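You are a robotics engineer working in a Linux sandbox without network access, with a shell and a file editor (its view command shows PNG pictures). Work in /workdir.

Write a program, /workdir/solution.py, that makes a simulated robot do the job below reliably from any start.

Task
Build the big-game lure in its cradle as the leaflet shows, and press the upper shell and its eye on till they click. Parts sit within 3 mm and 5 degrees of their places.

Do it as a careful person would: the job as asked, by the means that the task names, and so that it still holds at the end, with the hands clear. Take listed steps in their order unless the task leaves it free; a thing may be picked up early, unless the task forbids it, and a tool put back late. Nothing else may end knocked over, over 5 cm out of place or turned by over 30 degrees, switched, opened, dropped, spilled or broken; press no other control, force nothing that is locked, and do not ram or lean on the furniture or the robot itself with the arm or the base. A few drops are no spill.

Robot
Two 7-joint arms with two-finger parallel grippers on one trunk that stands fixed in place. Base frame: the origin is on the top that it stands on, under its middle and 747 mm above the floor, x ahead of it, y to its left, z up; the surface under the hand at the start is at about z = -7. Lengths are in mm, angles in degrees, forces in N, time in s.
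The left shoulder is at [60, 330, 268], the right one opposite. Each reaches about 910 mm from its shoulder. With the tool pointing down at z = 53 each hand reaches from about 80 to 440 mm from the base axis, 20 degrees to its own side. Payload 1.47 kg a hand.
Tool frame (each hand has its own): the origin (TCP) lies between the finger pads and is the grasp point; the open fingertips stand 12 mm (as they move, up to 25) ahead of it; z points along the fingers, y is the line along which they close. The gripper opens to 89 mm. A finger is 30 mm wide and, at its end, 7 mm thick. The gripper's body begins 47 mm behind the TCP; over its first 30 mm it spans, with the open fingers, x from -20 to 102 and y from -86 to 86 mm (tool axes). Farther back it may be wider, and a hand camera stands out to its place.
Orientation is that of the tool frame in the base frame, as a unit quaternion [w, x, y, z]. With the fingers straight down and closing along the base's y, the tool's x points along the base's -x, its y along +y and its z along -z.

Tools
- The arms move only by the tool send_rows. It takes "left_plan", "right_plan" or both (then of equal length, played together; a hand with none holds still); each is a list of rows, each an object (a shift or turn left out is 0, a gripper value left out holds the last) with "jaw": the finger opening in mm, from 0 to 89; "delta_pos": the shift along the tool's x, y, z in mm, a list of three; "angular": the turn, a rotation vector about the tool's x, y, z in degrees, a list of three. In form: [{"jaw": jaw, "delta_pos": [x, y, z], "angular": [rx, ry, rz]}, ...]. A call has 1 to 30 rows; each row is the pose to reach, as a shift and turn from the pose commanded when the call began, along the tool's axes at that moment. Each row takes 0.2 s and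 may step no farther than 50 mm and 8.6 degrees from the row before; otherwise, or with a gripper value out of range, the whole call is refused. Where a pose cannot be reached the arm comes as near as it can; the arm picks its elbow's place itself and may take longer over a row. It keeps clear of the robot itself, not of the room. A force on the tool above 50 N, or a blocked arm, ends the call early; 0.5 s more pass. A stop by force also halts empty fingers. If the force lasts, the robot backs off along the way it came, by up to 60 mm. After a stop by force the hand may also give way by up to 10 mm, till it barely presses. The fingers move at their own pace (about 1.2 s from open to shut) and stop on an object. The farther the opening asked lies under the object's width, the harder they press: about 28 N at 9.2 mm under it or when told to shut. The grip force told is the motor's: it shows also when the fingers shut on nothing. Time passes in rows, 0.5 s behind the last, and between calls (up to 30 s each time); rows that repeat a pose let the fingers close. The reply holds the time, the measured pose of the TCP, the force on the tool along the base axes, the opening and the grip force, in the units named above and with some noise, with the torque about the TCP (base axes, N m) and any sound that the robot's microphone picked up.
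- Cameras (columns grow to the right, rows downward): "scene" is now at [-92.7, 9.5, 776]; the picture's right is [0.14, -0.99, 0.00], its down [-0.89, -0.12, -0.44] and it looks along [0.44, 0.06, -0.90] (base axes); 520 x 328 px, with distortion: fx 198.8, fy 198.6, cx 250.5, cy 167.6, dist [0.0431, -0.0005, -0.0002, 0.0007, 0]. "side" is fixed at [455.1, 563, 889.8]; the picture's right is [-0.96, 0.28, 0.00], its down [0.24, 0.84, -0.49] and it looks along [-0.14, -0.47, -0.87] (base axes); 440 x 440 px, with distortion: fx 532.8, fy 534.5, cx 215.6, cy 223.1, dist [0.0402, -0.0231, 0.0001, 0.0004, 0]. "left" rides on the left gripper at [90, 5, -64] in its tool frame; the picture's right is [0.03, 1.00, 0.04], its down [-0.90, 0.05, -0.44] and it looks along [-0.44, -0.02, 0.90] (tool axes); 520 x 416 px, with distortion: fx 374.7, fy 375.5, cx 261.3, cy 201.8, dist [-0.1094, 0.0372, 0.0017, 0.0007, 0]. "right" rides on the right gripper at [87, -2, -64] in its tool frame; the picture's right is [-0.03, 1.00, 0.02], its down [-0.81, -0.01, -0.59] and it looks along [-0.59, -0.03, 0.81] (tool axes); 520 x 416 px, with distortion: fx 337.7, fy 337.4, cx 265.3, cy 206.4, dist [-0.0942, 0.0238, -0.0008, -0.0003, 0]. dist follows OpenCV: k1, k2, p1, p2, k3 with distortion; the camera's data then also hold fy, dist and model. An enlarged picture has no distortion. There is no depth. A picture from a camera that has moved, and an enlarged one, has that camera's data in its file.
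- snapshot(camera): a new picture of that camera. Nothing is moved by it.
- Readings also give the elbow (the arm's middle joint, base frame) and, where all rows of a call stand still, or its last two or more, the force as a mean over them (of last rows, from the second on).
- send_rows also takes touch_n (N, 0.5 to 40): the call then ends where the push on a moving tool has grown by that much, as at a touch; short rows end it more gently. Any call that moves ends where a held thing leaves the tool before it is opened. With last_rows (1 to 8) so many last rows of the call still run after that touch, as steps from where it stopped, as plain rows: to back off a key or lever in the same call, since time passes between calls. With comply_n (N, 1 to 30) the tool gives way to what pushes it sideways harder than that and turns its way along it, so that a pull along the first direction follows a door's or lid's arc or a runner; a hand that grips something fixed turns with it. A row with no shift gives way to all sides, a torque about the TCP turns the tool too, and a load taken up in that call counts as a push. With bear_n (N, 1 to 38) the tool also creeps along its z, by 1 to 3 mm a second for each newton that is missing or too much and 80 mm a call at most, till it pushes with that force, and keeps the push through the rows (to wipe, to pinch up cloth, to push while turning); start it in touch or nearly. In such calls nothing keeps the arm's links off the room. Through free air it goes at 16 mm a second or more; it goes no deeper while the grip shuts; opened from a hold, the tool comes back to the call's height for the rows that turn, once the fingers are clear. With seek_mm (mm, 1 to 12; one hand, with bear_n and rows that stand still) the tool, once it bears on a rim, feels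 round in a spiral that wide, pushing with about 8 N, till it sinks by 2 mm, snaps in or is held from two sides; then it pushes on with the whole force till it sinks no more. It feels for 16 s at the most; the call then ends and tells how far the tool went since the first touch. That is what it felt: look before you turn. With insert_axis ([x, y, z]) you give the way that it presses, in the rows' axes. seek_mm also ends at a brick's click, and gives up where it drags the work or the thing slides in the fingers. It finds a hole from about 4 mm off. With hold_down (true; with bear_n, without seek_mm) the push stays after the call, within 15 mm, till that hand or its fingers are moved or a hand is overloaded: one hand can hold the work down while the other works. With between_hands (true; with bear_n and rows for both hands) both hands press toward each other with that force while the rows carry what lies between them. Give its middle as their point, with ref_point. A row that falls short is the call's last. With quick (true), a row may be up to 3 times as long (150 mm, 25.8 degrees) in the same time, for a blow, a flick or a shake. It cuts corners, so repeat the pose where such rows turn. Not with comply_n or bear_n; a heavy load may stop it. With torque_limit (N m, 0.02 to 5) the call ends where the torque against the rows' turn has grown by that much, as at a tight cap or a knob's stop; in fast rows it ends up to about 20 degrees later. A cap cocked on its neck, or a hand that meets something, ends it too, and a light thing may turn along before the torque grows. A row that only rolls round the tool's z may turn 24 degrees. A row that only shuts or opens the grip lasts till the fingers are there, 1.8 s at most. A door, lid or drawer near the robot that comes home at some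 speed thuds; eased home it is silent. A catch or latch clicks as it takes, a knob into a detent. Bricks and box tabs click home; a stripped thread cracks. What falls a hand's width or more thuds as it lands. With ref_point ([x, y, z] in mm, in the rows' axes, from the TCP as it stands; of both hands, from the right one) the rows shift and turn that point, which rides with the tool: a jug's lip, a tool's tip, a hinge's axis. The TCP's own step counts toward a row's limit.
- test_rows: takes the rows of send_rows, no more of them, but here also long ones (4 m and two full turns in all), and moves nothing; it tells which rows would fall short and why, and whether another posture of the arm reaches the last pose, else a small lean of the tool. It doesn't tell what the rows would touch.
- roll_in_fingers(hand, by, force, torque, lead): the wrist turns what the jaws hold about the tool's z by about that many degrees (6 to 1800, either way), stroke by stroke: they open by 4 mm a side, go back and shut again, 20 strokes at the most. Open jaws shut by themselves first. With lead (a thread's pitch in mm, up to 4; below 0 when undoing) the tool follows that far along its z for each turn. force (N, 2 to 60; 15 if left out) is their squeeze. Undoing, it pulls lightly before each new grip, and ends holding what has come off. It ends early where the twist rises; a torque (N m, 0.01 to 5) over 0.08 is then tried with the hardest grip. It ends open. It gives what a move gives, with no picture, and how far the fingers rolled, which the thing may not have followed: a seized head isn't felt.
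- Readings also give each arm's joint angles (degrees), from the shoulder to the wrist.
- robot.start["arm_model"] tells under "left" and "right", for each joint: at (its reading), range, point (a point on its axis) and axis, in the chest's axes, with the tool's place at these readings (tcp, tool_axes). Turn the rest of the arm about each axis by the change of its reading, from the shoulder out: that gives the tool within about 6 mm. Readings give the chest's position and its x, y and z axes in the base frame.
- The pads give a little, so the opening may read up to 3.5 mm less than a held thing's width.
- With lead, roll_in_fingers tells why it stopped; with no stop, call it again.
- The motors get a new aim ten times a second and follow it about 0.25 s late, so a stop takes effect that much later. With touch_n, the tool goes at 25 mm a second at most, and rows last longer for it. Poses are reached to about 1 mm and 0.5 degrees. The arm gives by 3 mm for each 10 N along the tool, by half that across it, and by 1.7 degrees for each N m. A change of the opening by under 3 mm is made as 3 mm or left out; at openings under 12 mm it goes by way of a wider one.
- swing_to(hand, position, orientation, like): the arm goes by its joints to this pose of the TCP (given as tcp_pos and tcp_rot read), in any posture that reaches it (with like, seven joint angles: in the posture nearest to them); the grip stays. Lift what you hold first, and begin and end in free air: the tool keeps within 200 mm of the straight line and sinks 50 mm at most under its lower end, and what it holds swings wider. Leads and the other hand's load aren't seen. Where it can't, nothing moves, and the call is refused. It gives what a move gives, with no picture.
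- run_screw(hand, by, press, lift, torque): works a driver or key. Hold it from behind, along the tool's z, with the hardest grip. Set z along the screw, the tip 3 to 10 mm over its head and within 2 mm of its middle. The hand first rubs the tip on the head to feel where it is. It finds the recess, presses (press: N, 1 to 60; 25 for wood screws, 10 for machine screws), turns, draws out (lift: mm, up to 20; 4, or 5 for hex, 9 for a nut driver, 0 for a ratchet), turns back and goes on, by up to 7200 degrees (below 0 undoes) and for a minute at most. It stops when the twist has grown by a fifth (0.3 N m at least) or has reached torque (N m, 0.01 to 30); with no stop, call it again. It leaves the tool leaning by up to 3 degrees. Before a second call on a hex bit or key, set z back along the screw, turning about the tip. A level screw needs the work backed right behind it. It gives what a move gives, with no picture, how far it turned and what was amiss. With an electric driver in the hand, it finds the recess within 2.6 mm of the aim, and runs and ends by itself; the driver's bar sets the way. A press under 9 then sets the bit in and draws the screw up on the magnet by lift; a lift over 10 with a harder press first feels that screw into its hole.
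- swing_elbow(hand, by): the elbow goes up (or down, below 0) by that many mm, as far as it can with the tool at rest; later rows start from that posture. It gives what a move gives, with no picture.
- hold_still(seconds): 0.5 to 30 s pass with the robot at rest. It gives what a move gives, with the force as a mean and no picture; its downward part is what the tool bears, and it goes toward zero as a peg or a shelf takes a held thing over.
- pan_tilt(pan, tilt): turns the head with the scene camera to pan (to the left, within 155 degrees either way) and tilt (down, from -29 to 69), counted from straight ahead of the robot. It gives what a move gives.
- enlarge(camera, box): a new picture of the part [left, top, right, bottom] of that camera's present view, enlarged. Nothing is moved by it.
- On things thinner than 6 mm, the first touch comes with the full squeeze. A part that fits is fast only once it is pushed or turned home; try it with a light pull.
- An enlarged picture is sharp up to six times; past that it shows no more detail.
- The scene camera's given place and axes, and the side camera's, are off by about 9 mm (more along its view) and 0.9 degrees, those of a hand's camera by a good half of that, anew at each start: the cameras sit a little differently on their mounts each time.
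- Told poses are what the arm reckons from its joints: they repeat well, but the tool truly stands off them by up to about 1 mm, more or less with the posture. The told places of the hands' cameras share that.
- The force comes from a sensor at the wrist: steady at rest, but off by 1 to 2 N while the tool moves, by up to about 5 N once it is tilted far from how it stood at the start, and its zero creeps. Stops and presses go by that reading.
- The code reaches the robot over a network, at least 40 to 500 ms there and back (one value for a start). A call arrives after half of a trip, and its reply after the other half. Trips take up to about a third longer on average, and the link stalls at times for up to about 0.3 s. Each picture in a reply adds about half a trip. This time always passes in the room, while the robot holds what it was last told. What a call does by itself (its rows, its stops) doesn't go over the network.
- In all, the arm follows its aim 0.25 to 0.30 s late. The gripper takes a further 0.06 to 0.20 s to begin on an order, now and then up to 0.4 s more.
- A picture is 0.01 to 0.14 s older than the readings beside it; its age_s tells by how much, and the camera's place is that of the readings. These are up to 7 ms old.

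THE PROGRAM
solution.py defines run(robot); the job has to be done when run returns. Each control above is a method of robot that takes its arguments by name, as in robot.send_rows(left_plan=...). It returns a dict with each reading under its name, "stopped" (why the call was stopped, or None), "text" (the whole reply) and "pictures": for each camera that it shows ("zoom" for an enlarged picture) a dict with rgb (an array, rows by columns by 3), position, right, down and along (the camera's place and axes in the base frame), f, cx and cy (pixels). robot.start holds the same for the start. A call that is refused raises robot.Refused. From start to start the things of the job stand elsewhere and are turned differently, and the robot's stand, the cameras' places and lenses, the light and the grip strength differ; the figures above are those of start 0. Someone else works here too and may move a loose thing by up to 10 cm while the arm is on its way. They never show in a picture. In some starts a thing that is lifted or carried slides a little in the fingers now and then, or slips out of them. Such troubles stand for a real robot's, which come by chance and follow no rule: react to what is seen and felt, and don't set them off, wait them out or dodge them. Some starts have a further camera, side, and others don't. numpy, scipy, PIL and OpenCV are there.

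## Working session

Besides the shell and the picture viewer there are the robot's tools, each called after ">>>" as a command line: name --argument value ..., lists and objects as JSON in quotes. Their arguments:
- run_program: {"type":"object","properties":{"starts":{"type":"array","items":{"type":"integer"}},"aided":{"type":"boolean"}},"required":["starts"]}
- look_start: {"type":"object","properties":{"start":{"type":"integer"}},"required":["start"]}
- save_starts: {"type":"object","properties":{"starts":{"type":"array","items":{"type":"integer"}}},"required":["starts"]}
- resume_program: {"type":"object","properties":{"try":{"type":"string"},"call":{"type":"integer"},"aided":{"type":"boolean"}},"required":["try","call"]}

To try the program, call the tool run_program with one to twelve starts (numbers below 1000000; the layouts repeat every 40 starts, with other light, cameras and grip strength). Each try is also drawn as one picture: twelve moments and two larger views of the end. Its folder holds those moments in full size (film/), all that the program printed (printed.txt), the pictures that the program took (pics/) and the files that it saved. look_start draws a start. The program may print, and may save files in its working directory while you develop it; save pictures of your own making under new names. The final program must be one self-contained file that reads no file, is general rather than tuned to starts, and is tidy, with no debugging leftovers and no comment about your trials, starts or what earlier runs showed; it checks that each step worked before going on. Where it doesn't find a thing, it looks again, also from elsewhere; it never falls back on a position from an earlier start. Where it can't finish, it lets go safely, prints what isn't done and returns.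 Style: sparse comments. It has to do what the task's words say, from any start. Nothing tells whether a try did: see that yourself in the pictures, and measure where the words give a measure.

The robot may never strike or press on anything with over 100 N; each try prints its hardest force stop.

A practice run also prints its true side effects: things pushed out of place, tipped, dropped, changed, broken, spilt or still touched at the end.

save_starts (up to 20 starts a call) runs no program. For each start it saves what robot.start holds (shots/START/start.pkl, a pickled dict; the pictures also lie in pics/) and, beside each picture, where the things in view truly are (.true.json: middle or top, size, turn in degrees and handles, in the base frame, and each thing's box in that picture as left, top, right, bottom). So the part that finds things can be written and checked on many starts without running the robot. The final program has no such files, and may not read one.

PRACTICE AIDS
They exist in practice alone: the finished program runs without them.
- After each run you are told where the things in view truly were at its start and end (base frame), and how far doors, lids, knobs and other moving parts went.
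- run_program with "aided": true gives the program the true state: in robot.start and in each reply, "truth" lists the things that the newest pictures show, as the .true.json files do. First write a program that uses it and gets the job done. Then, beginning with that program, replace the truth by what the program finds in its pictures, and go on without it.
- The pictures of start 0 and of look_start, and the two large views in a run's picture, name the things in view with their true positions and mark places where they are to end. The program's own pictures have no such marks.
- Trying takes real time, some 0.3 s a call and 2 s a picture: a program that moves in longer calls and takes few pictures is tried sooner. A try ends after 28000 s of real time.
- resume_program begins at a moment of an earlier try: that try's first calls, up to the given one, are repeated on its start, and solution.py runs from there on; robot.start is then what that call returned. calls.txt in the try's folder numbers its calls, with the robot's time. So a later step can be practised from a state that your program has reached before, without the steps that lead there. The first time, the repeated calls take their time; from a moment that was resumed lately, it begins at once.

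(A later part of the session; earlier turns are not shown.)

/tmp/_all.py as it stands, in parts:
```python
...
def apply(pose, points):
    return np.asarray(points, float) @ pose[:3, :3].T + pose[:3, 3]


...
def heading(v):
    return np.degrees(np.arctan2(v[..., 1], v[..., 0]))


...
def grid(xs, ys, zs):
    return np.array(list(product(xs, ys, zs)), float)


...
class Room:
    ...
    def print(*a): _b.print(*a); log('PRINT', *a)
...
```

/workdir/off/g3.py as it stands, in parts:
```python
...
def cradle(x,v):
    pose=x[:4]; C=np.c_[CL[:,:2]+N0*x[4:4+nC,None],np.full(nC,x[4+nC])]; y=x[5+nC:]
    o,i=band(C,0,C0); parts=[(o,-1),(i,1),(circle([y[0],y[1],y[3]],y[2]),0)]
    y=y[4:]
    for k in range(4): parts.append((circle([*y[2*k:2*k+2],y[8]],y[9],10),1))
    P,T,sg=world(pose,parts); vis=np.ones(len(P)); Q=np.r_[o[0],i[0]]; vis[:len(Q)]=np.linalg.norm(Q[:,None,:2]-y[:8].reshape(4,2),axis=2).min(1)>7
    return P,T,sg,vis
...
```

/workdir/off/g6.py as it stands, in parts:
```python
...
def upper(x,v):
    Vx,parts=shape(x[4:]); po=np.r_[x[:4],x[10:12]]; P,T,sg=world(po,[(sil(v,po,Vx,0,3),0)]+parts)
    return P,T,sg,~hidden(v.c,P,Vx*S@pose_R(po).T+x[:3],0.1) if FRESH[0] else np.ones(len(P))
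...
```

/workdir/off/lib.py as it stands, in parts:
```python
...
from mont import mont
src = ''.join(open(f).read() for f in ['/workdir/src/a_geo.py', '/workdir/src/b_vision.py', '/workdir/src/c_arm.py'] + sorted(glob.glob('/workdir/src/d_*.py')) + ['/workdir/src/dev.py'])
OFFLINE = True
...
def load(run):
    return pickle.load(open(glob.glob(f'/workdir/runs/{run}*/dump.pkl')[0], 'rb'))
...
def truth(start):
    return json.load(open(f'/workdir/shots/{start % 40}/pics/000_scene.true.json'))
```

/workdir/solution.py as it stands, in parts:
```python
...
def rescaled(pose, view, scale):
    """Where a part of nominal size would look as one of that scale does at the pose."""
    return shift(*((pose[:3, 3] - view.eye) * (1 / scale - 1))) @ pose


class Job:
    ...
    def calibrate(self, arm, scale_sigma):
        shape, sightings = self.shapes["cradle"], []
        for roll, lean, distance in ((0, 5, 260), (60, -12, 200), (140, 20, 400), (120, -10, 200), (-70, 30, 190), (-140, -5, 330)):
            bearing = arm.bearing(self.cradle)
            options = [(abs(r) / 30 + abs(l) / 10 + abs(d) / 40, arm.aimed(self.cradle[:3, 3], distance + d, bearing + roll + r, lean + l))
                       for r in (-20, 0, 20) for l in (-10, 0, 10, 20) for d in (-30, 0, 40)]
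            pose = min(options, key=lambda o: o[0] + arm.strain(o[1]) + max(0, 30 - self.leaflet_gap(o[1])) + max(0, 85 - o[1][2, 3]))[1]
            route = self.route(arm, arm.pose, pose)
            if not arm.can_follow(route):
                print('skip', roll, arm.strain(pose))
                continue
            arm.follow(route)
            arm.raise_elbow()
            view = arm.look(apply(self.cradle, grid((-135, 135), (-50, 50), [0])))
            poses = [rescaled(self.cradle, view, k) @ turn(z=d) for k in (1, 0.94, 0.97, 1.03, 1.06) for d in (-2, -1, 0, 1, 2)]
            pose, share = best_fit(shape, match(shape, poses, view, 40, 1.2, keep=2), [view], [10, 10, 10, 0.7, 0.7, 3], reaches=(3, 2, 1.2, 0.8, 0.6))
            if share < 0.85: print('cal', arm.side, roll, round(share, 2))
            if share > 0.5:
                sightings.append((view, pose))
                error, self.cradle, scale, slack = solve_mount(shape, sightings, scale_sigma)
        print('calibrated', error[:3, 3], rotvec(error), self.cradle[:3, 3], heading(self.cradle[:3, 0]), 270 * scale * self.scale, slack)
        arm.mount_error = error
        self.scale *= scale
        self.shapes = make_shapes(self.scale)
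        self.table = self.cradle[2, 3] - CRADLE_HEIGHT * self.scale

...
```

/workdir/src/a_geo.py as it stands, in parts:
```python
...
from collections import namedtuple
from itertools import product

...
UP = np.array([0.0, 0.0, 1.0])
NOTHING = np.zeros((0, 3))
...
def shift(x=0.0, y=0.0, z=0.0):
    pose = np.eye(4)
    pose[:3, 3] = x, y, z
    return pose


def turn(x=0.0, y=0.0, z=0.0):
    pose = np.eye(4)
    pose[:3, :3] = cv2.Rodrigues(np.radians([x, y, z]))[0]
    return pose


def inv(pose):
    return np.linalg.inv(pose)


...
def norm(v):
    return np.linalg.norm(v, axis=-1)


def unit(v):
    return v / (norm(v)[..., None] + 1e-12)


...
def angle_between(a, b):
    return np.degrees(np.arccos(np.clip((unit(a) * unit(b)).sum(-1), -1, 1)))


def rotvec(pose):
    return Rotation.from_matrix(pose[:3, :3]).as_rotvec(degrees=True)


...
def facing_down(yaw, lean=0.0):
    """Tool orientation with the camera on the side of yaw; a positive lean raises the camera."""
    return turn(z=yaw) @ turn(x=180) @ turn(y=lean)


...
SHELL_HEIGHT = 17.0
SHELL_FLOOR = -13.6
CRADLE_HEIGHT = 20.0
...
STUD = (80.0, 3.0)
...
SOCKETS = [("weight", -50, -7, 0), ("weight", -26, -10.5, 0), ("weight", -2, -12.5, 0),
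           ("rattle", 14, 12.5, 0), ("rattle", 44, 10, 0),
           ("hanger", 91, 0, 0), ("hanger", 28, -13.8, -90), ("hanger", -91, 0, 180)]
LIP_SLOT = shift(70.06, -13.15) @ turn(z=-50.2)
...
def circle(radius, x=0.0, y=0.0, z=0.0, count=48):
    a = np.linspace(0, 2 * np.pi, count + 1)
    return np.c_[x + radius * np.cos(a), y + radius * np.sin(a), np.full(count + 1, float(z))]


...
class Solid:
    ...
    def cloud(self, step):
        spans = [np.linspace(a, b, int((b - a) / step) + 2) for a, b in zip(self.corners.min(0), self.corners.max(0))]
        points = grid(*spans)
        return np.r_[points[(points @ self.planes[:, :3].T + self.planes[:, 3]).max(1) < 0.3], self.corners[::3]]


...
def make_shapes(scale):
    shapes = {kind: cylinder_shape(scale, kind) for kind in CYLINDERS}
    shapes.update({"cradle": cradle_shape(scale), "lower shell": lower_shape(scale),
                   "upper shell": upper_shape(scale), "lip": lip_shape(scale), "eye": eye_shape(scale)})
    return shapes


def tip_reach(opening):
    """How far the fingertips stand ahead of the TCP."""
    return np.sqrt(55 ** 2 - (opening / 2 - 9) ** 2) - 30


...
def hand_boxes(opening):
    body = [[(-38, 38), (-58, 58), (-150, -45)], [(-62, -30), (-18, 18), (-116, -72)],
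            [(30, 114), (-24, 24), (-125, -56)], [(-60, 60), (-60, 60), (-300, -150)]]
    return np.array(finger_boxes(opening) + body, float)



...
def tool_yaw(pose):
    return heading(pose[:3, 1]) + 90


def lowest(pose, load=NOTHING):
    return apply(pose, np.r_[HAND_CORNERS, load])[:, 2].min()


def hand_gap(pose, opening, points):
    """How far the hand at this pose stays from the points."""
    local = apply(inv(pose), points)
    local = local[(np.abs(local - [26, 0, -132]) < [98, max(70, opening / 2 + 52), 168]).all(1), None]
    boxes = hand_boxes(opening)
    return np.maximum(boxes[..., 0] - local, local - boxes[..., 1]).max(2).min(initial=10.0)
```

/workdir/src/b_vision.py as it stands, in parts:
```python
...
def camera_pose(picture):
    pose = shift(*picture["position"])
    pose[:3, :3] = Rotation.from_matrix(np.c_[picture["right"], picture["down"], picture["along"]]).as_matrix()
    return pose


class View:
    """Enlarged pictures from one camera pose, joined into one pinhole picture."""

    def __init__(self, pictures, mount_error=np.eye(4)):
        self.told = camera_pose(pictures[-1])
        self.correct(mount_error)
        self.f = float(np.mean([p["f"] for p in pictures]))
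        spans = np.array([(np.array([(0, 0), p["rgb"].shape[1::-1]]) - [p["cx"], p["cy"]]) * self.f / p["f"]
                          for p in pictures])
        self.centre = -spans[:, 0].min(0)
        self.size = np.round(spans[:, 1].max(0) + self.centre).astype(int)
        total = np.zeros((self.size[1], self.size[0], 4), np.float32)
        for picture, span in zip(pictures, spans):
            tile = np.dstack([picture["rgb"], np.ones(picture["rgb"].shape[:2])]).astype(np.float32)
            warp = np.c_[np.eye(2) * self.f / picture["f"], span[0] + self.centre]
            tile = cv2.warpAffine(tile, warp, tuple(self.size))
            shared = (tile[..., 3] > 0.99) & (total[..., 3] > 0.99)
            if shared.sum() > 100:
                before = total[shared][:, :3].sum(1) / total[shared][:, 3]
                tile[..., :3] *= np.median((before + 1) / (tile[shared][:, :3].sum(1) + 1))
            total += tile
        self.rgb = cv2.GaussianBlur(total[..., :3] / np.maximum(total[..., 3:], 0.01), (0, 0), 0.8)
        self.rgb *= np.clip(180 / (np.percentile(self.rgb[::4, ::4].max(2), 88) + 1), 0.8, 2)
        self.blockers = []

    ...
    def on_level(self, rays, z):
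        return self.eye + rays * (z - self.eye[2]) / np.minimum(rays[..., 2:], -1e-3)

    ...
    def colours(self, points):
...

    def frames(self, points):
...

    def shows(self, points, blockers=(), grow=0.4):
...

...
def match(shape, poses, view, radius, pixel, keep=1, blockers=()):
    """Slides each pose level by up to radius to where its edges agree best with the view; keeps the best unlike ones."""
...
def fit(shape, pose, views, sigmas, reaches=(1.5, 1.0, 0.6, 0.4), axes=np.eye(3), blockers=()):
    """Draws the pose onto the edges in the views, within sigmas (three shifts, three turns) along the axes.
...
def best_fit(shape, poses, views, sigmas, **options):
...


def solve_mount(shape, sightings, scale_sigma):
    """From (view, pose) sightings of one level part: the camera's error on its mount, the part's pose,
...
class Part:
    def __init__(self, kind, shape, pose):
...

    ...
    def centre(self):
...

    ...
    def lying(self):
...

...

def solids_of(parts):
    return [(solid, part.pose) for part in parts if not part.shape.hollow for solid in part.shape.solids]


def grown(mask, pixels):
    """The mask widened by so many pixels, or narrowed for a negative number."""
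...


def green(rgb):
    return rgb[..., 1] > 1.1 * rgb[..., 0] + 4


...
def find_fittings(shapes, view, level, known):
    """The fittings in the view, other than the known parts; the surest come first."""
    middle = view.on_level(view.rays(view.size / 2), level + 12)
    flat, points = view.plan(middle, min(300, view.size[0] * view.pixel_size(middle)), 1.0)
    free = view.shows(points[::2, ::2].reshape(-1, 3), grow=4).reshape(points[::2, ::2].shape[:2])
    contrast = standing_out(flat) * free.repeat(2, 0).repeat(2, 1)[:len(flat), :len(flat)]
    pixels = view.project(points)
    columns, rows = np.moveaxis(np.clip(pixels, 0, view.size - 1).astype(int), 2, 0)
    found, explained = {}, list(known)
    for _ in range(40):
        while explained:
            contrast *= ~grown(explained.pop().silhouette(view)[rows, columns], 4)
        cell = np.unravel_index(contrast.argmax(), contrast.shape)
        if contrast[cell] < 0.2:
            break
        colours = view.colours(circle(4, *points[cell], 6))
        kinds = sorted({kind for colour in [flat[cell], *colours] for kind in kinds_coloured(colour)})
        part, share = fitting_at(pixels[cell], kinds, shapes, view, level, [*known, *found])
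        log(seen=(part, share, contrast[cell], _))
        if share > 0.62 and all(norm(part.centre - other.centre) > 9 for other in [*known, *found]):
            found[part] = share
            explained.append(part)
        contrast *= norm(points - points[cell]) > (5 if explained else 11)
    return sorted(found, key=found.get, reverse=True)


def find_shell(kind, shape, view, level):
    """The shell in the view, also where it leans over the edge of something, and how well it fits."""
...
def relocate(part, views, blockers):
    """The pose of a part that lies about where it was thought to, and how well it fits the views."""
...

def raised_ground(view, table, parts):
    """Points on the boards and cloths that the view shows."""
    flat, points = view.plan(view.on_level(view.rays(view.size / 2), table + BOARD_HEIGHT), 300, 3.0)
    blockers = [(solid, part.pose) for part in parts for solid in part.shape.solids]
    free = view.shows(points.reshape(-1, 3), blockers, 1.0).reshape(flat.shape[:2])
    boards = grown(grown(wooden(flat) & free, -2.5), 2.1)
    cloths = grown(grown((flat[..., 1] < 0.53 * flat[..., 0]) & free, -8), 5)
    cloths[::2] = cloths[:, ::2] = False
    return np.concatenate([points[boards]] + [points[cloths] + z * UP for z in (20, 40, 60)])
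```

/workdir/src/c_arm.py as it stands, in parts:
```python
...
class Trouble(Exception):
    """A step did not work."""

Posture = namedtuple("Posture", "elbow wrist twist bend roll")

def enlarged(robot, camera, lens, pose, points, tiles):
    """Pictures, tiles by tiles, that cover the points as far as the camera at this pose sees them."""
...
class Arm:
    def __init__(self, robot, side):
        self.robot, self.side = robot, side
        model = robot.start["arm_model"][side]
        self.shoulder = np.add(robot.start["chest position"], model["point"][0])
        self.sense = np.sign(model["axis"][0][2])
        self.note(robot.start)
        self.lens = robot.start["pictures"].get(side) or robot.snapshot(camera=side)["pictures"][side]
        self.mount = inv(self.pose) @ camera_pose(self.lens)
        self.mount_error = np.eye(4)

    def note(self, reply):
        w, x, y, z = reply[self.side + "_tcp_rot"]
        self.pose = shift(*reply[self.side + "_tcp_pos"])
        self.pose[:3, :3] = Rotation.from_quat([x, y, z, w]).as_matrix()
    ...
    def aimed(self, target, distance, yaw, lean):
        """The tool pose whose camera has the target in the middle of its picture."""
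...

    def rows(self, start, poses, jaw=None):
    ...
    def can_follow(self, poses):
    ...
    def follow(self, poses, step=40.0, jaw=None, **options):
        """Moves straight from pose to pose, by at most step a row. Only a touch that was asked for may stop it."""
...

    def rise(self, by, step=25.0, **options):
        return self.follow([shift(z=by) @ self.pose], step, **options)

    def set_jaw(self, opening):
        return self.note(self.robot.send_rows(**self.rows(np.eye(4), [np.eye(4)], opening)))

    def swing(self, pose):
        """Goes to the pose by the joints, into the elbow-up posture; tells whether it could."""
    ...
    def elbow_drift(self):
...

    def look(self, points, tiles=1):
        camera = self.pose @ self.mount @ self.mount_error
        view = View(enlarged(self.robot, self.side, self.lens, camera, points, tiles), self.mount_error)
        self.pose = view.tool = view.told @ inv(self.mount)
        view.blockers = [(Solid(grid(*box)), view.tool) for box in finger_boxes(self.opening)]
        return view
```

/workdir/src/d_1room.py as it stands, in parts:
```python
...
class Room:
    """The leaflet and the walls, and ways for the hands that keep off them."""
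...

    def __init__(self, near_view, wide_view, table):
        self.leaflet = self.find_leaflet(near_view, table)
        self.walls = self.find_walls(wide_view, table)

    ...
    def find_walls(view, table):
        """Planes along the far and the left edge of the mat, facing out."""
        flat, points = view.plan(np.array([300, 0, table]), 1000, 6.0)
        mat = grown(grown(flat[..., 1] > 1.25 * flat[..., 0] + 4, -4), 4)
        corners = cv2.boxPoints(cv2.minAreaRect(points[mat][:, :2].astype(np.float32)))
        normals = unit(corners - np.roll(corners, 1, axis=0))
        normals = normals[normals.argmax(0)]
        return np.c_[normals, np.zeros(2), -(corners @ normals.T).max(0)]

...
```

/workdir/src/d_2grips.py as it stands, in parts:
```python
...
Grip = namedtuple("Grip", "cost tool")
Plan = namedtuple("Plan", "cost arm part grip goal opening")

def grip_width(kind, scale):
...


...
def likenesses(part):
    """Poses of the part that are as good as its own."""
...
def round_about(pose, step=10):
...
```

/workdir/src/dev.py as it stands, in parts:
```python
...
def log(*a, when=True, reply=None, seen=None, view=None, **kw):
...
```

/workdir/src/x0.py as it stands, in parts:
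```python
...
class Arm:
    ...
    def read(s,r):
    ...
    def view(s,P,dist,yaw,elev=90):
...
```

```bash
cd /workdir && python3 - <<'E'
s=open('src/d_1room.py').read()
s=s.replace("""        mat = grown(grown(flat[..., 1] > 1.25 * flat[..., 0] + 4, -4), 4)
""","""        hue = (flat[..., 1].clip(0) + 5) / (flat[..., 0].clip(0) + 5) * view.frames(points)
        mat = grown(grown(hue > np.percentile(hue[120:-120, 120:-120], 85) / 1.14, -4), 4)
""")
open('src/d_1room.py','w').write(s)
s=open('src/b_vision.py').read()
s=s.replace("def __init__(self, pictures, mount_error=np.eye(4)):","def __init__(self, pictures, mount_error=np.eye(4), balance=1.0):")
s=s.replace("self.rgb *= np.clip(180","self.rgb *= balance * np.clip(180").replace("rgb[..., 1] > 1.1 * rgb[..., 0] + 4","rgb[..., 1] > 1.05 * rgb[..., 0] + 3")
open('src/b_vision.py','w').write(s)
s=open('src/c_arm.py').read()
s=s.replace("""        self.mount_error = np.eye(4)
""","""        self.mount_error = np.eye(4)
        pads = grid((-8, 0, 8), (-self.opening / 2, self.opening / 2), (-10, -5, 0, 5))
        grey = np.median(View([self.lens]).colours(apply(self.pose, pads)), axis=0) / FINGER_TINT + 1
        self.balance = np.clip(grey[1] / grey, 0.8, 1.25)
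""").replace("points, tiles), self.mount_error)","points, tiles), self.mount_error, self.balance)")
s=s.replace('Posture = namedtuple','FINGER_TINT = (1.05, 1.0, 0.85)\nPosture = namedtuple')
open('src/c_arm.py','w').write(s)
E
cat > /tmp/a.py <<'E'
exec(open('/workdir/off/lib.py').read())
for s in range(40):
    st = pickle.load(open(f'shots/{s}/start.pkl', 'rb')); v = View([st['pictures']['scene']])
    c=[t for t in truth(s)['things'] if 'cradle' in t['name']][0]['centre']
    w = Room.find_walls(v, -5)
    print(s, int(heading(w[0])), (-(w[:, :3] @ c + w[:, 3])).round(), int(-(w[1, :3] @ [60, 330, 0] + w[1, 3])), end=' | ')
E
python3 /tmp/a.py
```

```text
0 -5 [472. 702.] 425 | 1 10 [477. 725.] 427 | 2 -5 [427. 694.] 389 | 3 -7 [449. 730.] 346 | 4 9 [475. 699.] 147 | 5 -10 [448. 737.] 423 | 6 3 [463. 754.] 341 | 7 14 [468. 674.] 148 | 8 4 [446. 745.] 441 | 9 10 [464. 719.] 312 | 10 -5 [379. 670.] 419 | 11 -10 [491. 666.] 382 | 12 5 [454. 792.] 387 | 13 7 [486. 725.] 368 | 14 14 [455. 759.] 292 | 15 -1 [495. 721.] 411 | 16 4 [422. 639.] 320 | 17 4 [494. 726.] 423 | 18 -6 [451. 658.] 409 | 19 -2 [450. 743.] 231 | 20 10 [483. 628.] 408 | 21 7 [496. 705.] 400 | 22 10 [441. 680.] 347 | 23 9 [434. 747.] 442 | 24 5 [434. 769.] 392 | 25 -6 [432. 728.] 179 | 26 0 [434. 702.] 390 | 27 7 [450. 686.] 368 | 28 7 [439. 751.] 382 | 29 5 [419. 693.] 368 | 30 0 [450. 727.] 402 | 31 -10 [480. 755.] 368 | 32 -6 [433. 726.] 307 | 33 -6 [448. 705.] 371 | 34 7 [470. 731.] 474 | 35 -6 [505. 766.] 459 | 36 -6 [472. 784.] 429 | 37 -3 [467. 675.] 284 | 38 1 [407. 661.] 365 | 39 -5 [441. 630.] 374 | 
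```

```bash
cd /workdir && cat > src/d_3job.py <<'E'


# ---------------------------------------------------------------- the job

Step = namedtuple("Step", "name kind place entry")
# entry: how far above its place a part first meets what guides it
STEPS = ([Step("lower shell", "lower shell", np.eye(4), 10.0)]
         + [Step(f"{kind} at {x} mm", kind, shift(x, y, SHELL_FLOOR) @ turn(z=yaw), 8.2 if kind == "hanger" else 10.2)
            for kind, x, y, yaw in SOCKETS]
         + [Step("lip", "lip", LIP_SLOT @ shift(-8.3), 13.6), Step("upper shell", "upper shell", np.eye(4), 13.6),
            Step("eye", "eye", shift(*STUD, SHELL_HEIGHT), 4.0)])
SNAP_ON = ("upper shell", "eye")
FREE_SPOTS = [(x, -54) for x in (-110, -70, -25, 115)] + [(x, 38) for x in (-110, -70, 110)]
CARRY_HEIGHT = 76.0


def around(centre, radius):
    return circle(radius, *centre, 12)


def rescaled(pose, view, scale):
    """Where a part of nominal size would look as one of that scale does at the pose."""
    return shift(*((pose[:3, 3] - view.eye) * (1 / scale - 1))) @ pose


def levelled(pose):
    return shift(*pose[:3, 3]) @ turn(z=heading(pose[:3, 0]))


class Bench:
    """What is known of the work place, and the arms' moves and looks in it. One arm works at a time."""

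    def __init__(self, robot):
        self.robot = robot
        self.left, self.right = self.arms = Arm(robot, "left"), Arm(robot, "right")
        self.arm = self.room = self.cradle = self.lure = self.held = None
        self.scale, self.shapes, self.table = 1.0, make_shapes(1.0), -5.0
        self.loose, self.built, self.ground, self.tables = [], [], NOTHING, {}

    # what stands where

    def place_of(self, step):
        return shift(*((self.scale - 1) * step.place[:3, 3])) @ step.place

    def part(self, kind, pose):
        return Part(kind, self.shapes[kind], pose)

    def fixed_parts(self):
        built = [self.part(step.kind, self.lure @ self.place_of(step)) for step in self.built]
        return [self.part("cradle", self.cradle)] + built

    def load(self):
        """Points of the held part, in the tool frame."""
        return self.held.cloud()[::7] if self.held else NOTHING

    def raised(self, pose, load=NOTHING):
        return shift(z=max(0, self.table + CARRY_HEIGHT - lowest(pose, load))) @ pose

    # moving

    def park(self, arm):
        pose = shift(z=max(0, 315 - arm.pose[2, 3])) @ shift(*arm.pose[:3, 3]) @ facing_down(tool_yaw(arm.pose))
        out = (pose[:3, 3] - arm.shoulder) * [1, 1, 0]
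        pose[:3, 3] += unit(out) * (np.clip(norm(out), 270, 500) - norm(out))
        pose[0, 3] = min(pose[0, 3], 380)
        bearing = 0.0 if arm is self.left else -25.0
        if self.room:
            self.move(pose)
            away = arm.bearing(self.cradle) + (70 if arm is self.left else -85)
            bearing = max(bearing, away) if arm is self.left else min(bearing, away)
        else:
            arm.follow([pose])
        pose = shift(*arm.shoulder[:2]) @ turn(z=bearing) @ shift(250, 0, 295) @ facing_down(0)
        if not arm.swing(pose):
            arm.follow([pose])

    def use(self, arm):
        if self.arm not in (None, arm):
            self.park(self.arm)
        self.arm = arm
        if arm in self.tables:
            lift = shift(z=self.tables[arm] - self.table)
            self.table, self.cradle, self.lure = self.tables[arm], lift @ self.cradle, lift @ self.lure

    def straighten(self, drift):
        arm = self.arm
        if arm.elbow_drift() > drift and self.room.cost(arm, arm.pose, self.load()) < 3:
            arm.swing(arm.pose)

    def try_move(self, goal, jaw=None):
        route = self.room.route(self.arm, self.arm.pose, goal, self.load())
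        possible = self.arm.can_follow(route)
        if possible:
            self.arm.follow(route, 25 if self.held else 40, jaw)
        return possible

    def move(self, goal, jaw=None):
        if not self.try_move(goal, jaw):
            self.straighten(10)
            if not self.try_move(goal, jaw):
                raise Trouble(f"the {self.arm.side} arm finds no way")

    # looking

    def look(self, points, tiles=1):
        view = self.arm.look(points, tiles)
        view.blockers.append((Room.STAND, self.room.leaflet))
        return view

    def look_from(self, points, distance, yaws, lean=0.0, tiles=1):
        """Goes to a pose that has the camera about at that distance, lean and one of the yaws, and looks."""
        options = []
        for yaw, more_yaw, more_lean, farther in product(yaws, (0, -20, 20, -50, 50), (0, -12, 12, 24), (0, -30, 50)):
            pose = self.arm.aimed(points.mean(0), distance + farther, yaw + more_yaw, lean + more_lean)
            pose = self.raised(pose, self.load())
            liking = abs(more_yaw) / 15 + abs(more_lean) / 10 + abs(farther) / 40
            options.append((liking + self.room.cost(self.arm, pose, self.load()), pose))
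        options.sort(key=lambda option: option[0])
        for _, pose in options[:4] + options[4:60:7]:
            if self.try_move(pose, None if self.held or distance < 185 else 89):
                self.straighten(70)
                return self.look(points, tiles)
        raise Trouble(f"the {self.arm.side} arm finds no place to look from")

    def scene_view(self, points):
        lens = self.robot.snapshot(camera="scene")["pictures"]["scene"]
        return View(enlarged(self.robot, "scene", lens, camera_pose(lens), points, 2))

    def find_cradle(self):
        shape = self.shapes["cradle"]
        for pan, y in ((0, 0), (-20, -250), (20, 250)):
            self.robot.pan_tilt(pan=pan, tilt=60)
            view = self.scene_view(grid((40, 640), (y - 450, y + 420), [0]))
            middle, poses = shift(250, y - 50, self.table + CRADLE_HEIGHT), []
            for size in (0.93, 0.965, 1, 1.035, 1.07):
                turned = [rescaled(middle, view, size) @ turn(z=yaw) for yaw in range(0, 360, 2)]
                poses += match(shape, turned, view, 240, 2.2, keep=2)
            pose, share = best_fit(shape, poses, [view], [20, 20, 20, 0.7, 0.7, 3], reaches=(8, 6, 4, 3, 2, 1.5))
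            log('scene', share, view=view)
            if share > 0.6:
                self.cradle = shift(*view.on_level(pose[:3, 3] - view.eye, middle[2, 3])) @ turn(z=heading(pose[:3, 0]))
                self.room = Room(self.scene_view(around([300, 0, 0], 1100)), self.table)
                log('room', self.room.leaflet, self.room.walls.ravel())
                return
        raise Trouble("the cradle is not to be seen")

    def calibrate(self, arm):
        """Finds the hand camera's true place, the cradle and the lure's size from several views of the cradle."""
        self.use(arm)
        shape, sightings, first = self.shapes["cradle"], [], self.cradle
        for roll, lean, distance in ((0, 5, 280), (60, -12, 200), (135, 20, 400), (115, -10, 200), (-70, 30, 190),
                                     (-130, -5, 330), (-30, 0, 240), (30, 20, 350), (90, 5, 260), (-90, 5, 230)):
            try:
                view = self.look_from(apply(self.cradle, grid((-135, 135), (-50, 50), [0])), distance,
                                      [arm.bearing(self.cradle) + roll], lean)
            except Trouble:
                continue
            poses = [rescaled(self.cradle, view, size) @ turn(z=yaw)
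                     for size in (1, 0.94, 0.97, 1.03, 1.06) for yaw in (-2, -1, 0, 1, 2)]
            pose, share = best_fit(shape, match(shape, poses, view, 45, 1.2), [view], [10, 10, 10, 0.7, 0.7, 3],
                                   reaches=(4, 3, 2, 1.2, 0.8, 0.6))
            log('cal', roll, share, when=share < 0.85)
            if share < 0.55 or len(sightings) > 2 and angle_between(pose[:3, 3] - view.eye, self.cradle[:3, 3] - view.eye) > 1.5:
                self.find_work()
                sightings = []
                continue
            sightings.append((view, pose))
            error, self.cradle, size, slack = solve_mount(shape, sightings, 0.001 if self.tables else 0.05)
            if len(sightings) == 6:
                break
        if len(sightings) < 4 or slack > 1.5:
            raise Trouble(f"the {arm.side} camera's views of the cradle disagree")
        log('calibrated', error, self.cradle, 270 * size * self.scale, slack)
        if not self.tables and norm((self.cradle - first)[:2, 3]) < 40:
            self.room.leaflet = shift(*(self.cradle - first)[:3, 3]) @ self.room.leaflet
        arm.mount_error = error
        self.scale *= size
        self.shapes = make_shapes(self.scale)
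        self.table = self.tables[arm] = self.cradle[2, 3] - CRADLE_HEIGHT * self.scale
        self.lure = self.cradle @ shift(z=SHELL_HEIGHT * self.scale)

    def topmost(self):
        """The cradle or shell that the next part goes onto."""
        return [part for part in self.fixed_parts() if part.shape.radius > 60][-1]

    def shift_work(self, pose):
        change = pose @ inv(self.topmost().pose)
        if not self.built or norm((change @ self.cradle - self.cradle)[:3, 3]) > 4:
            self.cradle = change @ self.cradle
        if self.lure is not None:
            self.lure = change @ self.lure

    def find_work(self):
        """Looks for the cradle with what is built in it, which is not where it was."""
        top = self.topmost()
        for roll in (0, 70, -70):
            view = self.look_from(around(top.centre, 230), 380, [self.arm.bearing(top.pose) + roll], 10, 2)
            held = [self.part(self.held.kind, view.tool @ self.held.pose)] if self.held else []
            poses = [found for size in ((1,) if self.tables else (1, 0.94, 0.97, 1.03, 1.06)) for found in match(
                top.shape, round_about(rescaled(top.pose, view, size), 2), view, 160, 1.8, keep=2)]
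            pose, share = best_fit(top.shape, poses, [view], [10, 10, 5, 0.3, 0.3, 3], reaches=(4, 3, 2, 1, 0.6),
                                   blockers=solids_of(held, True))
            log('find_work', share, view=view)
            if share > 0.55:
                spot = view.on_level(pose[:3, 3] - view.eye, top.pose[2, 3])
                return self.shift_work(shift(*spot) @ turn(z=heading(pose[:3, 0])))
        raise Trouble(f"the {top.kind} is not to be seen")

    def sight_work(self, view, others=()):
        """Corrects the lure's pose by the view; tells whether it was there."""
        top = self.topmost()
        inside = [part for part in self.fixed_parts() if part.shape.radius < 60 and top.kind == "lower shell"]
        blockers = solids_of([*inside, *others], True)
        poses = [top.pose] + match(top.shape, [top.pose @ turn(z=yaw) for yaw in (0, -1, 1)], view, 6, 0.7, 1, blockers)
        pose, share = best_fit(top.shape, poses, [view], [2, 2, 1, 0.2, 0.2, 1], blockers=blockers)
        log('work', share, inv(top.pose) @ pose, view=view, parts=[top, *inside, *others], scale=self.scale)
        if share > 0.5:
            self.shift_work(levelled(pose))
        return share > 0.5

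    def survey(self, spot, yaw):
        """Brings the list of loose parts up to date around the spot."""
        self.use(min(self.arms, key=lambda arm: norm(arm.shoulder[:2] - spot) - 250 * (arm is self.arm)))
        view = self.look_from(around([*spot, self.table], 260), 380, [yaw], tiles=3)
        for part in list(self.loose):
            blockers = solids_of([other for other in self.loose if other is not part])
            if view.shows(part.cloud()[::9], blockers).mean() > 0.8 and relocate(part, [view], blockers)[1] < 0.4:
                self.loose.remove(part)
        log('survey', spot, yaw, view=view, scale=self.scale, table=self.table, side=self.arm.side, leaflet=self.room.leaflet)
        return view

    def lacking(self, kinds):
        todo = [step.kind for step in STEPS[len(self.built):]]
        return [kind for kind in kinds if todo.count(kind) > sum(part.kind == kind for part in self.loose)]

    def search(self, kinds, near=None, looks=12):
        """Looks, from one place after another, till the parts of these kinds that are still needed are found."""
        x, y = self.cradle[:2, 3]
        side = 1 if "shell" in kinds[0] else -1
        beside = (x + 10, y + 275 * side)
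        spots = [(beside, 0), (beside, 75), (beside, -75), ((x, y), 0), ((x + 100, y + 380 * side), 0),
                 ((x - 70, y + 400 * side), 0), ((x - 70, y), 60), ((x, y - 275 * side), 0), ((x + 130, y + 150 * side), 0)]
        if near is not None:
            spots = [(near[:2], 0), spots[0], (near[:2], 90), (near[:2], -90)] + spots[1:]
        for count, (spot, yaw) in enumerate(spots[:looks]):
            if not self.lacking(kinds) or count > 1 and len(kinds) == 1 and any(p.kind in kinds for p in self.loose):
                return
            try:
                view = self.survey(np.array(spot), yaw)
            except Trouble:
                continue
            if side == 1:
                found = [find_shell(kind, self.shapes[kind], view, self.table + 7) for kind in self.lacking(kinds)]
                self.loose += [part for part, share in found if share > 0.6]
            else:
                self.loose += find_fittings(self.shapes, view, self.table + 6, self.loose + self.fixed_parts())
            ground = raised_ground(view, self.table, self.loose)
            self.ground = np.r_[self.ground[~view.shows(self.ground)], ground]
            log('loose', [(p.kind[:3] + 'L' * p.lying.item(), *p.centre.round().astype(int).tolist()) for p in self.loose])


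class Job(Bench):
    # planning

    def obstacles(self, part):
        """Points of the other parts, and of the surfaces that the fingertips may come close to."""
        slab = grid(np.arange(-135, 136, 5), np.arange(-71, 55, 5), (0, -7, -14)) * self.scale
        fixed = self.fixed_parts()
        others = [other for other in self.loose if other is not part] + [p for p in fixed if "shell" not in p.kind]
        surfaces = [self.ground, apply(self.cradle, slab)] + [p.cloud() for p in fixed if "shell" in p.kind]
        return np.concatenate([other.cloud() for other in others]), np.concatenate(surfaces)

    def gap(self, pose, opening, obstacles):
        things, surfaces = (hand_gap(pose, opening, points) for points in obstacles)
        table = apply(pose, np.concatenate([grid(*box) for box in hand_boxes(opening)]))[:, 2].min() - self.table
        return min(things, surfaces + 3.5, table + 3.5)

    def pose_cost(self, arm, pose, width, obstacles, load):
        gap = self.gap(pose, width + 6, obstacles)
        reach = max(self.room.cost(arm, pose), self.room.cost(arm, self.raised(pose, load)))
        return reach + min(max(0, (5 - gap) / 1.2) ** 2, 100) + 30 * (gap < 0)

    def plans(self, arms, parts, step, near=None):
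        """Ways to bring one of the parts to its place, or to stand it up first; the easiest come first."""
        options, ready, width = [], [], grip_width(step.kind, self.scale)
        obstacles = {part: self.obstacles(part) for part in parts}
        for arm, part in product(arms, parts):
            for grip in (righting_grips if part.lying else upright_grips)(step.kind, self.scale):
                options.append((grip.cost + 4 * (arm is not self.arm) * (step.kind not in SNAP_ON), arm, part, grip.tool))
        for floor, arm, part, grip in sorted(options, key=lambda option: option[0]):
            while ready and ready[0].cost <= floor + 1:
                yield ready.pop(0)
            goals = likenesses(self.part(step.kind, self.lure @ self.place_of(step)))
            if part.lying:
                goals = [goal for spot in FREE_SPOTS for goal in round_about(self.cradle @ shift(*np.multiply(spot, self.scale)), 30)]
            load = apply(inv(grip), part.shape.cloud[::7])
            there, here = ([points[norm(points[:, :2] - spot[:2]) < radius] for points in obstacles[part]]
                           for spot, radius in ((goals[0][:3, 3], 400 if part.lying else 130), (part.centre, 170)))
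            put, goal = min(((self.pose_cost(arm, goal @ grip, width, there, load), goal) for goal in goals), key=lambda entry: entry[0])
            picks = [(self.pose_cost(arm, pose @ grip, width, here, load)
                      + (0 if near is None else min(3, norm(rotvec(inv(near) @ pose @ grip)) / 12)), pose) for pose in likenesses(part)]
            for k in range(min(3, len(picks))):
                cost, pose = min(picks[k * len(picks) // min(3, len(picks)):][:max(1, len(picks) // 3)], key=lambda entry: entry[0])
                ready.append(Plan(floor + cost + put, arm, part, grip, pose @ grip, goal))
            ready.sort(key=lambda plan: plan.cost)
        yield from ready

    def choose(self, arms, parts, step, near=None):
        for plan in islice(self.plans(arms, parts, step, near), 24):
            if plan.cost > 70:
                log('plan cost', plan.cost)
                break
            self.use(plan.arm)
            load = apply(inv(plan.grip), plan.part.shape.cloud[::7])
            above, across = self.raised(plan.tool, load), self.raised(plan.goal @ plan.grip, load)
            way = self.room.route(plan.arm, plan.arm.pose, above) + [plan.tool, above]
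            if plan.arm.can_follow(way + self.room.route(plan.arm, above, across, load) + [plan.goal @ plan.grip]):
                log('plan', step.name, plan.arm.side, plan.cost, 'tool', plan.tool, 'grip', plan.grip, 'put', plan.goal @ plan.grip)
                return plan, above
        raise Trouble(f"no way to take the {step.kind}")

    def widest_opening(self, pose, part):
        width, obstacles = grip_width(part.kind, self.scale), self.obstacles(part)
        least = min(4.0, self.gap(pose, width + 6, obstacles) - 0.3)
        return next(width + more for more in (16, 12, 9, 6) if self.gap(pose, width + more, obstacles) >= least)

    # taking

    def examine(self, part, views):
        """Measures the part and its neighbours in close views."""
        near = [other for other in self.loose + self.fixed_parts()[1:] if other is not part
                and norm(other.centre - part.centre) < 40 + part.shape.radius + other.shape.radius]
        pose, share = relocate(part, views, solids_of(near))
        log('examine', part.kind, share, pose, 'moved', apply(pose, part.shape.centre) - part.centre, 'foot', apply(pose, part.shape.cloud)[:, 2].min() - self.table, view=views[-1], parts=[part, *near], scale=self.scale)
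        if share < 0.5:
            self.loose.remove(part)
            raise Trouble(f"the {part.kind} is not where it was", part.centre)
        part.pose = pose
        for other in near:
            if other in self.loose and len(views) > 1 and other.shape.radius < 60:
                pose, share = relocate(other, views, solids_of([part] + [rest for rest in near if rest is not other]))
                if share > 0.6:
                    other.pose = pose

    def take(self, step):
        """Grips a part for the step and lifts it."""
        parts = [part for part in self.loose if part.kind == step.kind]
        if not parts:
            raise Trouble(f"no {step.kind} is to be seen")
        plan, above = self.choose(self.arms, parts, step)
        arm, part, large = plan.arm, plan.part, "shell" in step.kind
        radius, tiles = (125, 2) if large else (part.shape.radius + 28, 1)
        yaws = [tool_yaw(above) + side * 80 for side in (-1, 1)]
        aside = self.look_from(around(part.centre, radius), 260 if large else 180, yaws, tiles=tiles)
        self.examine(part, [aside])
        for _ in range(3):
            self.move(above, self.widest_opening(plan.tool, part))
            self.examine(part, [aside, self.look(around(part.centre, radius), tiles)])
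            plan, above = self.choose([arm], [part], step, plan.tool)
            if norm(rotvec(inv(arm.pose) @ above)) < 25:
                break
        opening = self.widest_opening(plan.tool, part)
        way_in = shift(*(32 * unit(UP - plan.tool[2, 1] * plan.tool[:3, 1]))) @ plan.tool
        self.move(above, opening)
        arm.follow([way_in])
        if arm.follow([plan.tool], 3, touch_n=6)["stopped"] and norm((arm.pose - plan.tool)[:3, 3]) > 3:
            self.loose.remove(part)
            raise Trouble(f"the fingers met something above the {part.kind}", part.centre)
        arm.settle(plan.tool, 0.5)
        arm.set_jaw(0)
        width = grip_width(part.kind, self.scale)
        self.loose.remove(part)
        log('gripped', arm.opening, width, 'from', opening, 'off', inv(plan.tool) @ arm.pose, arm.force)
        if not width - 5.5 < arm.opening < width + 3:
            arm.set_jaw(opening)
            raise Trouble(f"the fingers missed the {part.kind}", part.centre)
        self.held = self.part(part.kind, inv(arm.pose) @ plan.tool @ inv(plan.grip))
        self.held.pose[1, 3] = inv(plan.grip)[1, 3]
        self.taken = arm.pose, opening
        arm.follow([way_in, above], 12)
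        return plan

    # putting

    def sight_held(self, view):
        """Corrects the held part's pose in the hand by the view."""
        held = self.held
        pose, axes = view.tool @ held.pose, view.tool[:3, :3]
        poses = [pose] + match(held.shape, [pose], view, 10, 0.5)
        tight, share = best_fit(held.shape, poses, [view], [2, 1, 0.03, 0.7, 2, 3], axes=facing_down(tool_yaw(view.tool))[:3, :3])
        free, share2 = fit(held.shape, tight, [view], [5, 5, 5, 0.7, 2, 3], axes=axes)
        log('held', share, share2, 'tight', axes.T @ (apply(tight, held.shape.centre) - apply(pose, held.shape.centre)), axes.T @ rotvec(tight @ inv(pose)), 'free', axes.T @ (apply(free, held.shape.centre) - apply(pose, held.shape.centre)), 'open', self.arm.opening)
        if held.shape.radius > 60:
            tight, share = free, share2
        if share < 0.45:
            log('lost', view=view, parts=[self.part(held.kind, pose)], scale=self.scale)
            raise Trouble(f"the {held.kind} is not in the hand as it should be", pose[:3, 3])
        held.pose = inv(view.tool) @ tight
        return self.part(held.kind, tight)

    def sight(self, place):
        """Looks at the held part and its place together; gives the tool pose that puts the one on the other."""
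        reach = self.held.shape.radius + 4
        points = np.r_[apply(self.arm.pose, around(self.held.centre, reach)), around((self.lure @ place)[:3, 3], reach + 25)]
        view = self.look(points, 2 if reach > 60 else 1)
        found = self.sight_work(view, [self.sight_held(view)])
        return self.lure @ place @ inv(self.held.pose) if found else None

    def hover(self, place):
        """Carries the held part over its place, a shell beside it since it would hide it."""
        for _ in range(3):
            above = self.raised(self.lure @ place @ inv(self.held.pose), self.load())
            poses = [above @ shift(y=y) for y in ((-65, 65) if "shell" in self.held.kind else [0])]
            poses.sort(key=lambda pose: self.room.cost(self.arm, pose, self.load()) + norm((pose - self.arm.pose)[:3, 3]) / 200)
            if not any(self.try_move(pose) for pose in poses):
                self.move(poses[0])
            tool = self.sight(place)
            if tool is not None:
                return tool
            self.find_work()
        raise Trouble("the lure is not where it was")

    def lower(self, tool):
        """Lowers the hand to a little under the pose, till it touches; gives the height that is left."""
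        reply = self.arm.follow([shift(z=-4) @ tool], 1.5, touch_n=5)
        log('lowered', bool(reply['stopped']), inv(tool) @ self.arm.pose, self.arm.force)
        return self.arm.pose[2, 3] - tool[2, 3]

    def release(self, opening=None):
        part = self.part(self.held.kind, self.arm.pose @ self.held.pose)
        self.arm.set_jaw(opening or self.widest_opening(self.arm.pose, part))
        self.held = None
        self.arm.follow([shift(z=18) @ self.arm.pose, shift(z=18) @ self.raised(self.arm.pose)], 10)
        return part

    def insert(self, step, goal):
        arm, place, entry = self.arm, inv(self.lure) @ goal, step.entry * self.scale
        tool = self.hover(place)
        self.move(self.raised(tool, self.load()))
        for attempt, miss in enumerate(((0, 0), (0, 0), (1, 0), (-1, 0), (0, 0.7), (0, -0.7), (2, 0), (-2, 0))):
            arm.follow([shift(z=entry + 5) @ tool], 5, **({} if attempt else {"touch_n": 6}))
            if "shell" not in step.kind and attempt < 2:
                tool = self.sight(place)
                if tool is None:
                    raise Trouble("the lure is not where it was")
            aim = shift(*(facing_down(tool_yaw(tool))[:3, :2] @ miss)) @ tool
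            arm.settle(shift(z=entry + 3) @ aim, 0.25)
            if self.lower(aim) < (3.0 if step.kind in SNAP_ON else 1.8):
                return self.release()
        raise Trouble(f"the {step.name} does not go in")

    def stand_up(self, goal):
        tool = goal @ inv(self.held.pose)
        self.move(self.raised(tool, self.load()))
        self.sight_held(self.look(apply(self.arm.pose, around(self.held.centre, 30))))
        tool = goal @ inv(self.held.pose)
        self.arm.follow([shift(z=6) @ tool], 5, touch_n=6)
        self.lower(tool)
        self.loose.append(self.release())

    def press(self, step):
        arm = self.arm
        arm.set_jaw(0)
        top = (*STUD, 24.4) if step.kind == "eye" else (0, 2, SHELL_HEIGHT)
        spot = shift(*apply(self.lure, np.multiply(top, self.scale))) @ shift(z=tip_reach(0))
        tool = min((spot @ facing_down(tool_yaw(arm.pose) + yaw) for yaw in (0, 30, -30, 60, -60)), key=lambda pose: round(self.room.cost(arm, pose)))
        self.move(shift(z=15) @ self.raised(tool))
        arm.follow([shift(z=8) @ tool], 5, touch_n=6)
        self.lower(tool)
        for force in (20, 38, 38):
            reply = arm.bear(force)
            log('press', force, inv(tool) @ arm.pose, arm.force, reply['text'][:900].replace('\n', ' ; '))
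        arm.follow([shift(z=25) @ self.raised(tool)], 10)

    def check(self, step):
        """Raises Trouble unless the part is seen to sit in its place."""
        part = self.part(step.kind, self.lure @ self.place_of(step))
        large = "shell" in step.kind
        points = around(part.centre, part.shape.radius + 25)
        view = self.look_from(points, 260, [heading(self.lure[:3, 0]) + 90 * k for k in (-1, 1)], tiles=2) if large else self.look(points)
        if not large:
            self.sight_work(view, [part])
        want = self.lure @ self.place_of(step)
        pose, share = fit(part.shape, want, [view], [0.5, 0.5, 2, 2, 2, 3], (3, 2, 1.5, 1, 0.6, 0.4), blockers=solids_of([p for p in self.fixed_parts() if p.shape.radius < 60]))
        log('CHECK', step.name, share, inv(want) @ pose, view=view, parts=[part], scale=self.scale)
        if step.kind == "lower shell":
            self.lure = levelled(pose)

    def build(self):
        for arm in self.arms:
            self.park(arm)
        self.find_cradle()
        self.calibrate(self.right)
        self.search(["weight", "rattle", "hanger", "lip", "eye"], looks=3)
        self.calibrate(self.left)
        self.search(["lower shell", "upper shell"], looks=3)
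        for step in STEPS:
            near = None
            for attempt in range(4):
                try:
                    if near is not None or not any(part.kind == step.kind for part in self.loose):
                        self.search([step.kind], near)
                    plan = self.take(step)
                    if plan.part.lying:
                        self.stand_up(plan.goal)
                        continue
                    self.insert(step, plan.goal)
                    if step.kind in SNAP_ON:
                        self.press(step)
                    self.check(step)
                    self.built.append(step)
                    break
                except Trouble as trouble:
                    print('TROUBLE', trouble.args[0])
                    if self.held or len(trouble.args) < 2:
                        return
                    near = trouble.args[1]
                    self.arm.follow([self.raised(self.arm.pose)], 10)
            else:
                return
        self.use(None)
        print('done')


def run(robot):
    Job(robot).build()
E
python3 - <<'E'
s=open('src/a_geo.py').read()
s=s.replace("from itertools import product","from itertools import islice, product")
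open('src/a_geo.py','w').write(s)
s=open('src/d_2grips.py').read()
s=s.replace('"cost arm part grip goal opening"','"cost arm part grip tool goal"')
open('src/d_2grips.py','w').write(s)
s=open('src/d_1room.py').read()
s=s.replace("near_view, wide_view, table","view, table").replace("near_view","view").replace("wide_view","view")
open('src/d_1room.py','w').write(s)
s=open('src/b_vision.py').read()
s=s.replace("""def solids_of(parts):
    return [(solid, part.pose) for part in parts if not part.shape.hollow for solid in part.shape.solids]""","""def solids_of(parts, hollow_too=False):
    return [(solid, part.pose) for part in parts if hollow_too or not part.shape.hollow for solid in part.shape.solids]""")
s=s.replace("found, explained = {}, list(known)","found, explained = {}, [part for part in known if not part.shape.hollow]")
open('src/b_vision.py','w').write(s)
s=open('src/c_arm.py').read()
a=s.index("    def rise"); b=s.index("    def set_jaw")
s=s[:a]+'''    def settle(self, pose, tolerance):
        for _ in range(3):
            if norm((self.pose - pose)[:3, 3]) < tolerance or self.follow([pose], 2, touch_n=6)["stopped"]:
                return

    def bear(self, force):
        return self.note(self.robot.send_rows(**self.rows(np.eye(4), [np.eye(4)] * 10), bear_n=force))

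'''+s[b:]
open('src/c_arm.py','w').write(s)
E
cat > off/t_plan.py <<'E'
exec(open('/workdir/off/lib.py').read())
NAMES = {'brass weight': 'weight', 'lure rattle': 'rattle', 'hook hanger': 'hanger', 'diving lip': 'lip', 'lure eye': 'eye', 'lower lure shell': 'lower shell', 'upper lure shell': 'upper shell'}
class R: pass
for s in map(int, sys.argv[1:]):
    r = R(); r.start = pickle.load(open(f'shots/{s}/start.pkl', 'rb')); j = Job(r); TT = truth(s)['things']
    c = [t for t in TT if 'cradle' in t['name']][0]; j.scale = c['size'][0] / 270; j.shapes = make_shapes(j.scale); j.table = c['foot_top_z'][0]
    j.cradle = shift(*c['centre'][:2], j.table + 20 * j.scale) @ turn(z=c['yaw']) @ shift(0, 8.6 * j.scale); j.lure = j.cradle @ shift(z=17 * j.scale)
    j.room = Room(View([r.start['pictures']['scene']]), j.table)
    for t in TT:
        if 'leaflet' in t['name']: j.room.leaflet = shift(*t['centre'][:2], j.table) @ turn(z=t['yaw'] + 90) @ shift(-96)
        if 'board' in t['name']: j.ground = np.r_[j.ground, apply(shift(*t['centre'][:2], j.table + 9) @ turn(z=t['yaw']), grid(np.arange(-t['size'][0] / 2, t['size'][0] / 2, 3), np.arange(-t['size'][1] / 2, t['size'][1] / 2, 3), [0]))]
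        if t['name'] in NAMES:
            k = NAMES[t['name']]; sh = j.shapes[k]; rest = turn(z=t['yaw']) @ (turn(x=90) if t['tilt'] > 60 else np.eye(4))
            p = j.part(k, shift(*t['centre']) @ rest @ shift(*-(sh.cloud.min(0) + sh.cloud.max(0)) / 2))
            p.pose[2, 3] += (j.table + 9 if 'shell' in k else t['foot_top_z'][0]) - p.cloud()[:, 2].min(); j.loose.append(p)
    o = []; t0 = time.time(); j.arm = j.left
    for step in STEPS:
        p = next(j.plans(j.arms, [p for p in j.loose if p.kind == step.kind], step)); j.arm = p.arm
        o.append(f"{step.kind[:2]}{'L' if p.part.lying else ''}{p.arm.side[0].upper()}{p.cost:.0f}" + (f"/{angle_between(p.tool[:3, 2], -UP):.0f}" if p.tool[2, 2] > -0.999 else ''))
        j.loose.remove(p.part); j.built.append(step)
    print(s, *o, '%.0fs' % (time.time() - t0), flush=True)
E
python3 off/t_plan.py 0 35 22; ./build.sh src/dev.py
```

```text
0 loL2 weL0 weL0 weL2/10 raL0 raLL12/45 haL1 haL2 haL0 liL3/20 upL0 eyL1/10 4s
35 loL2 weL0 weLL1/50 weL1/10 raLR20/35 raLR7/35 haR0 haR3 haR2/10 liR1 upL0 eyL1/10 8s
22 loR4 weR0 weR1/10 weR2/10 raR0 raR1 haR0 haR2 haR1 liR1/10 upL1 eyR1 3s
```

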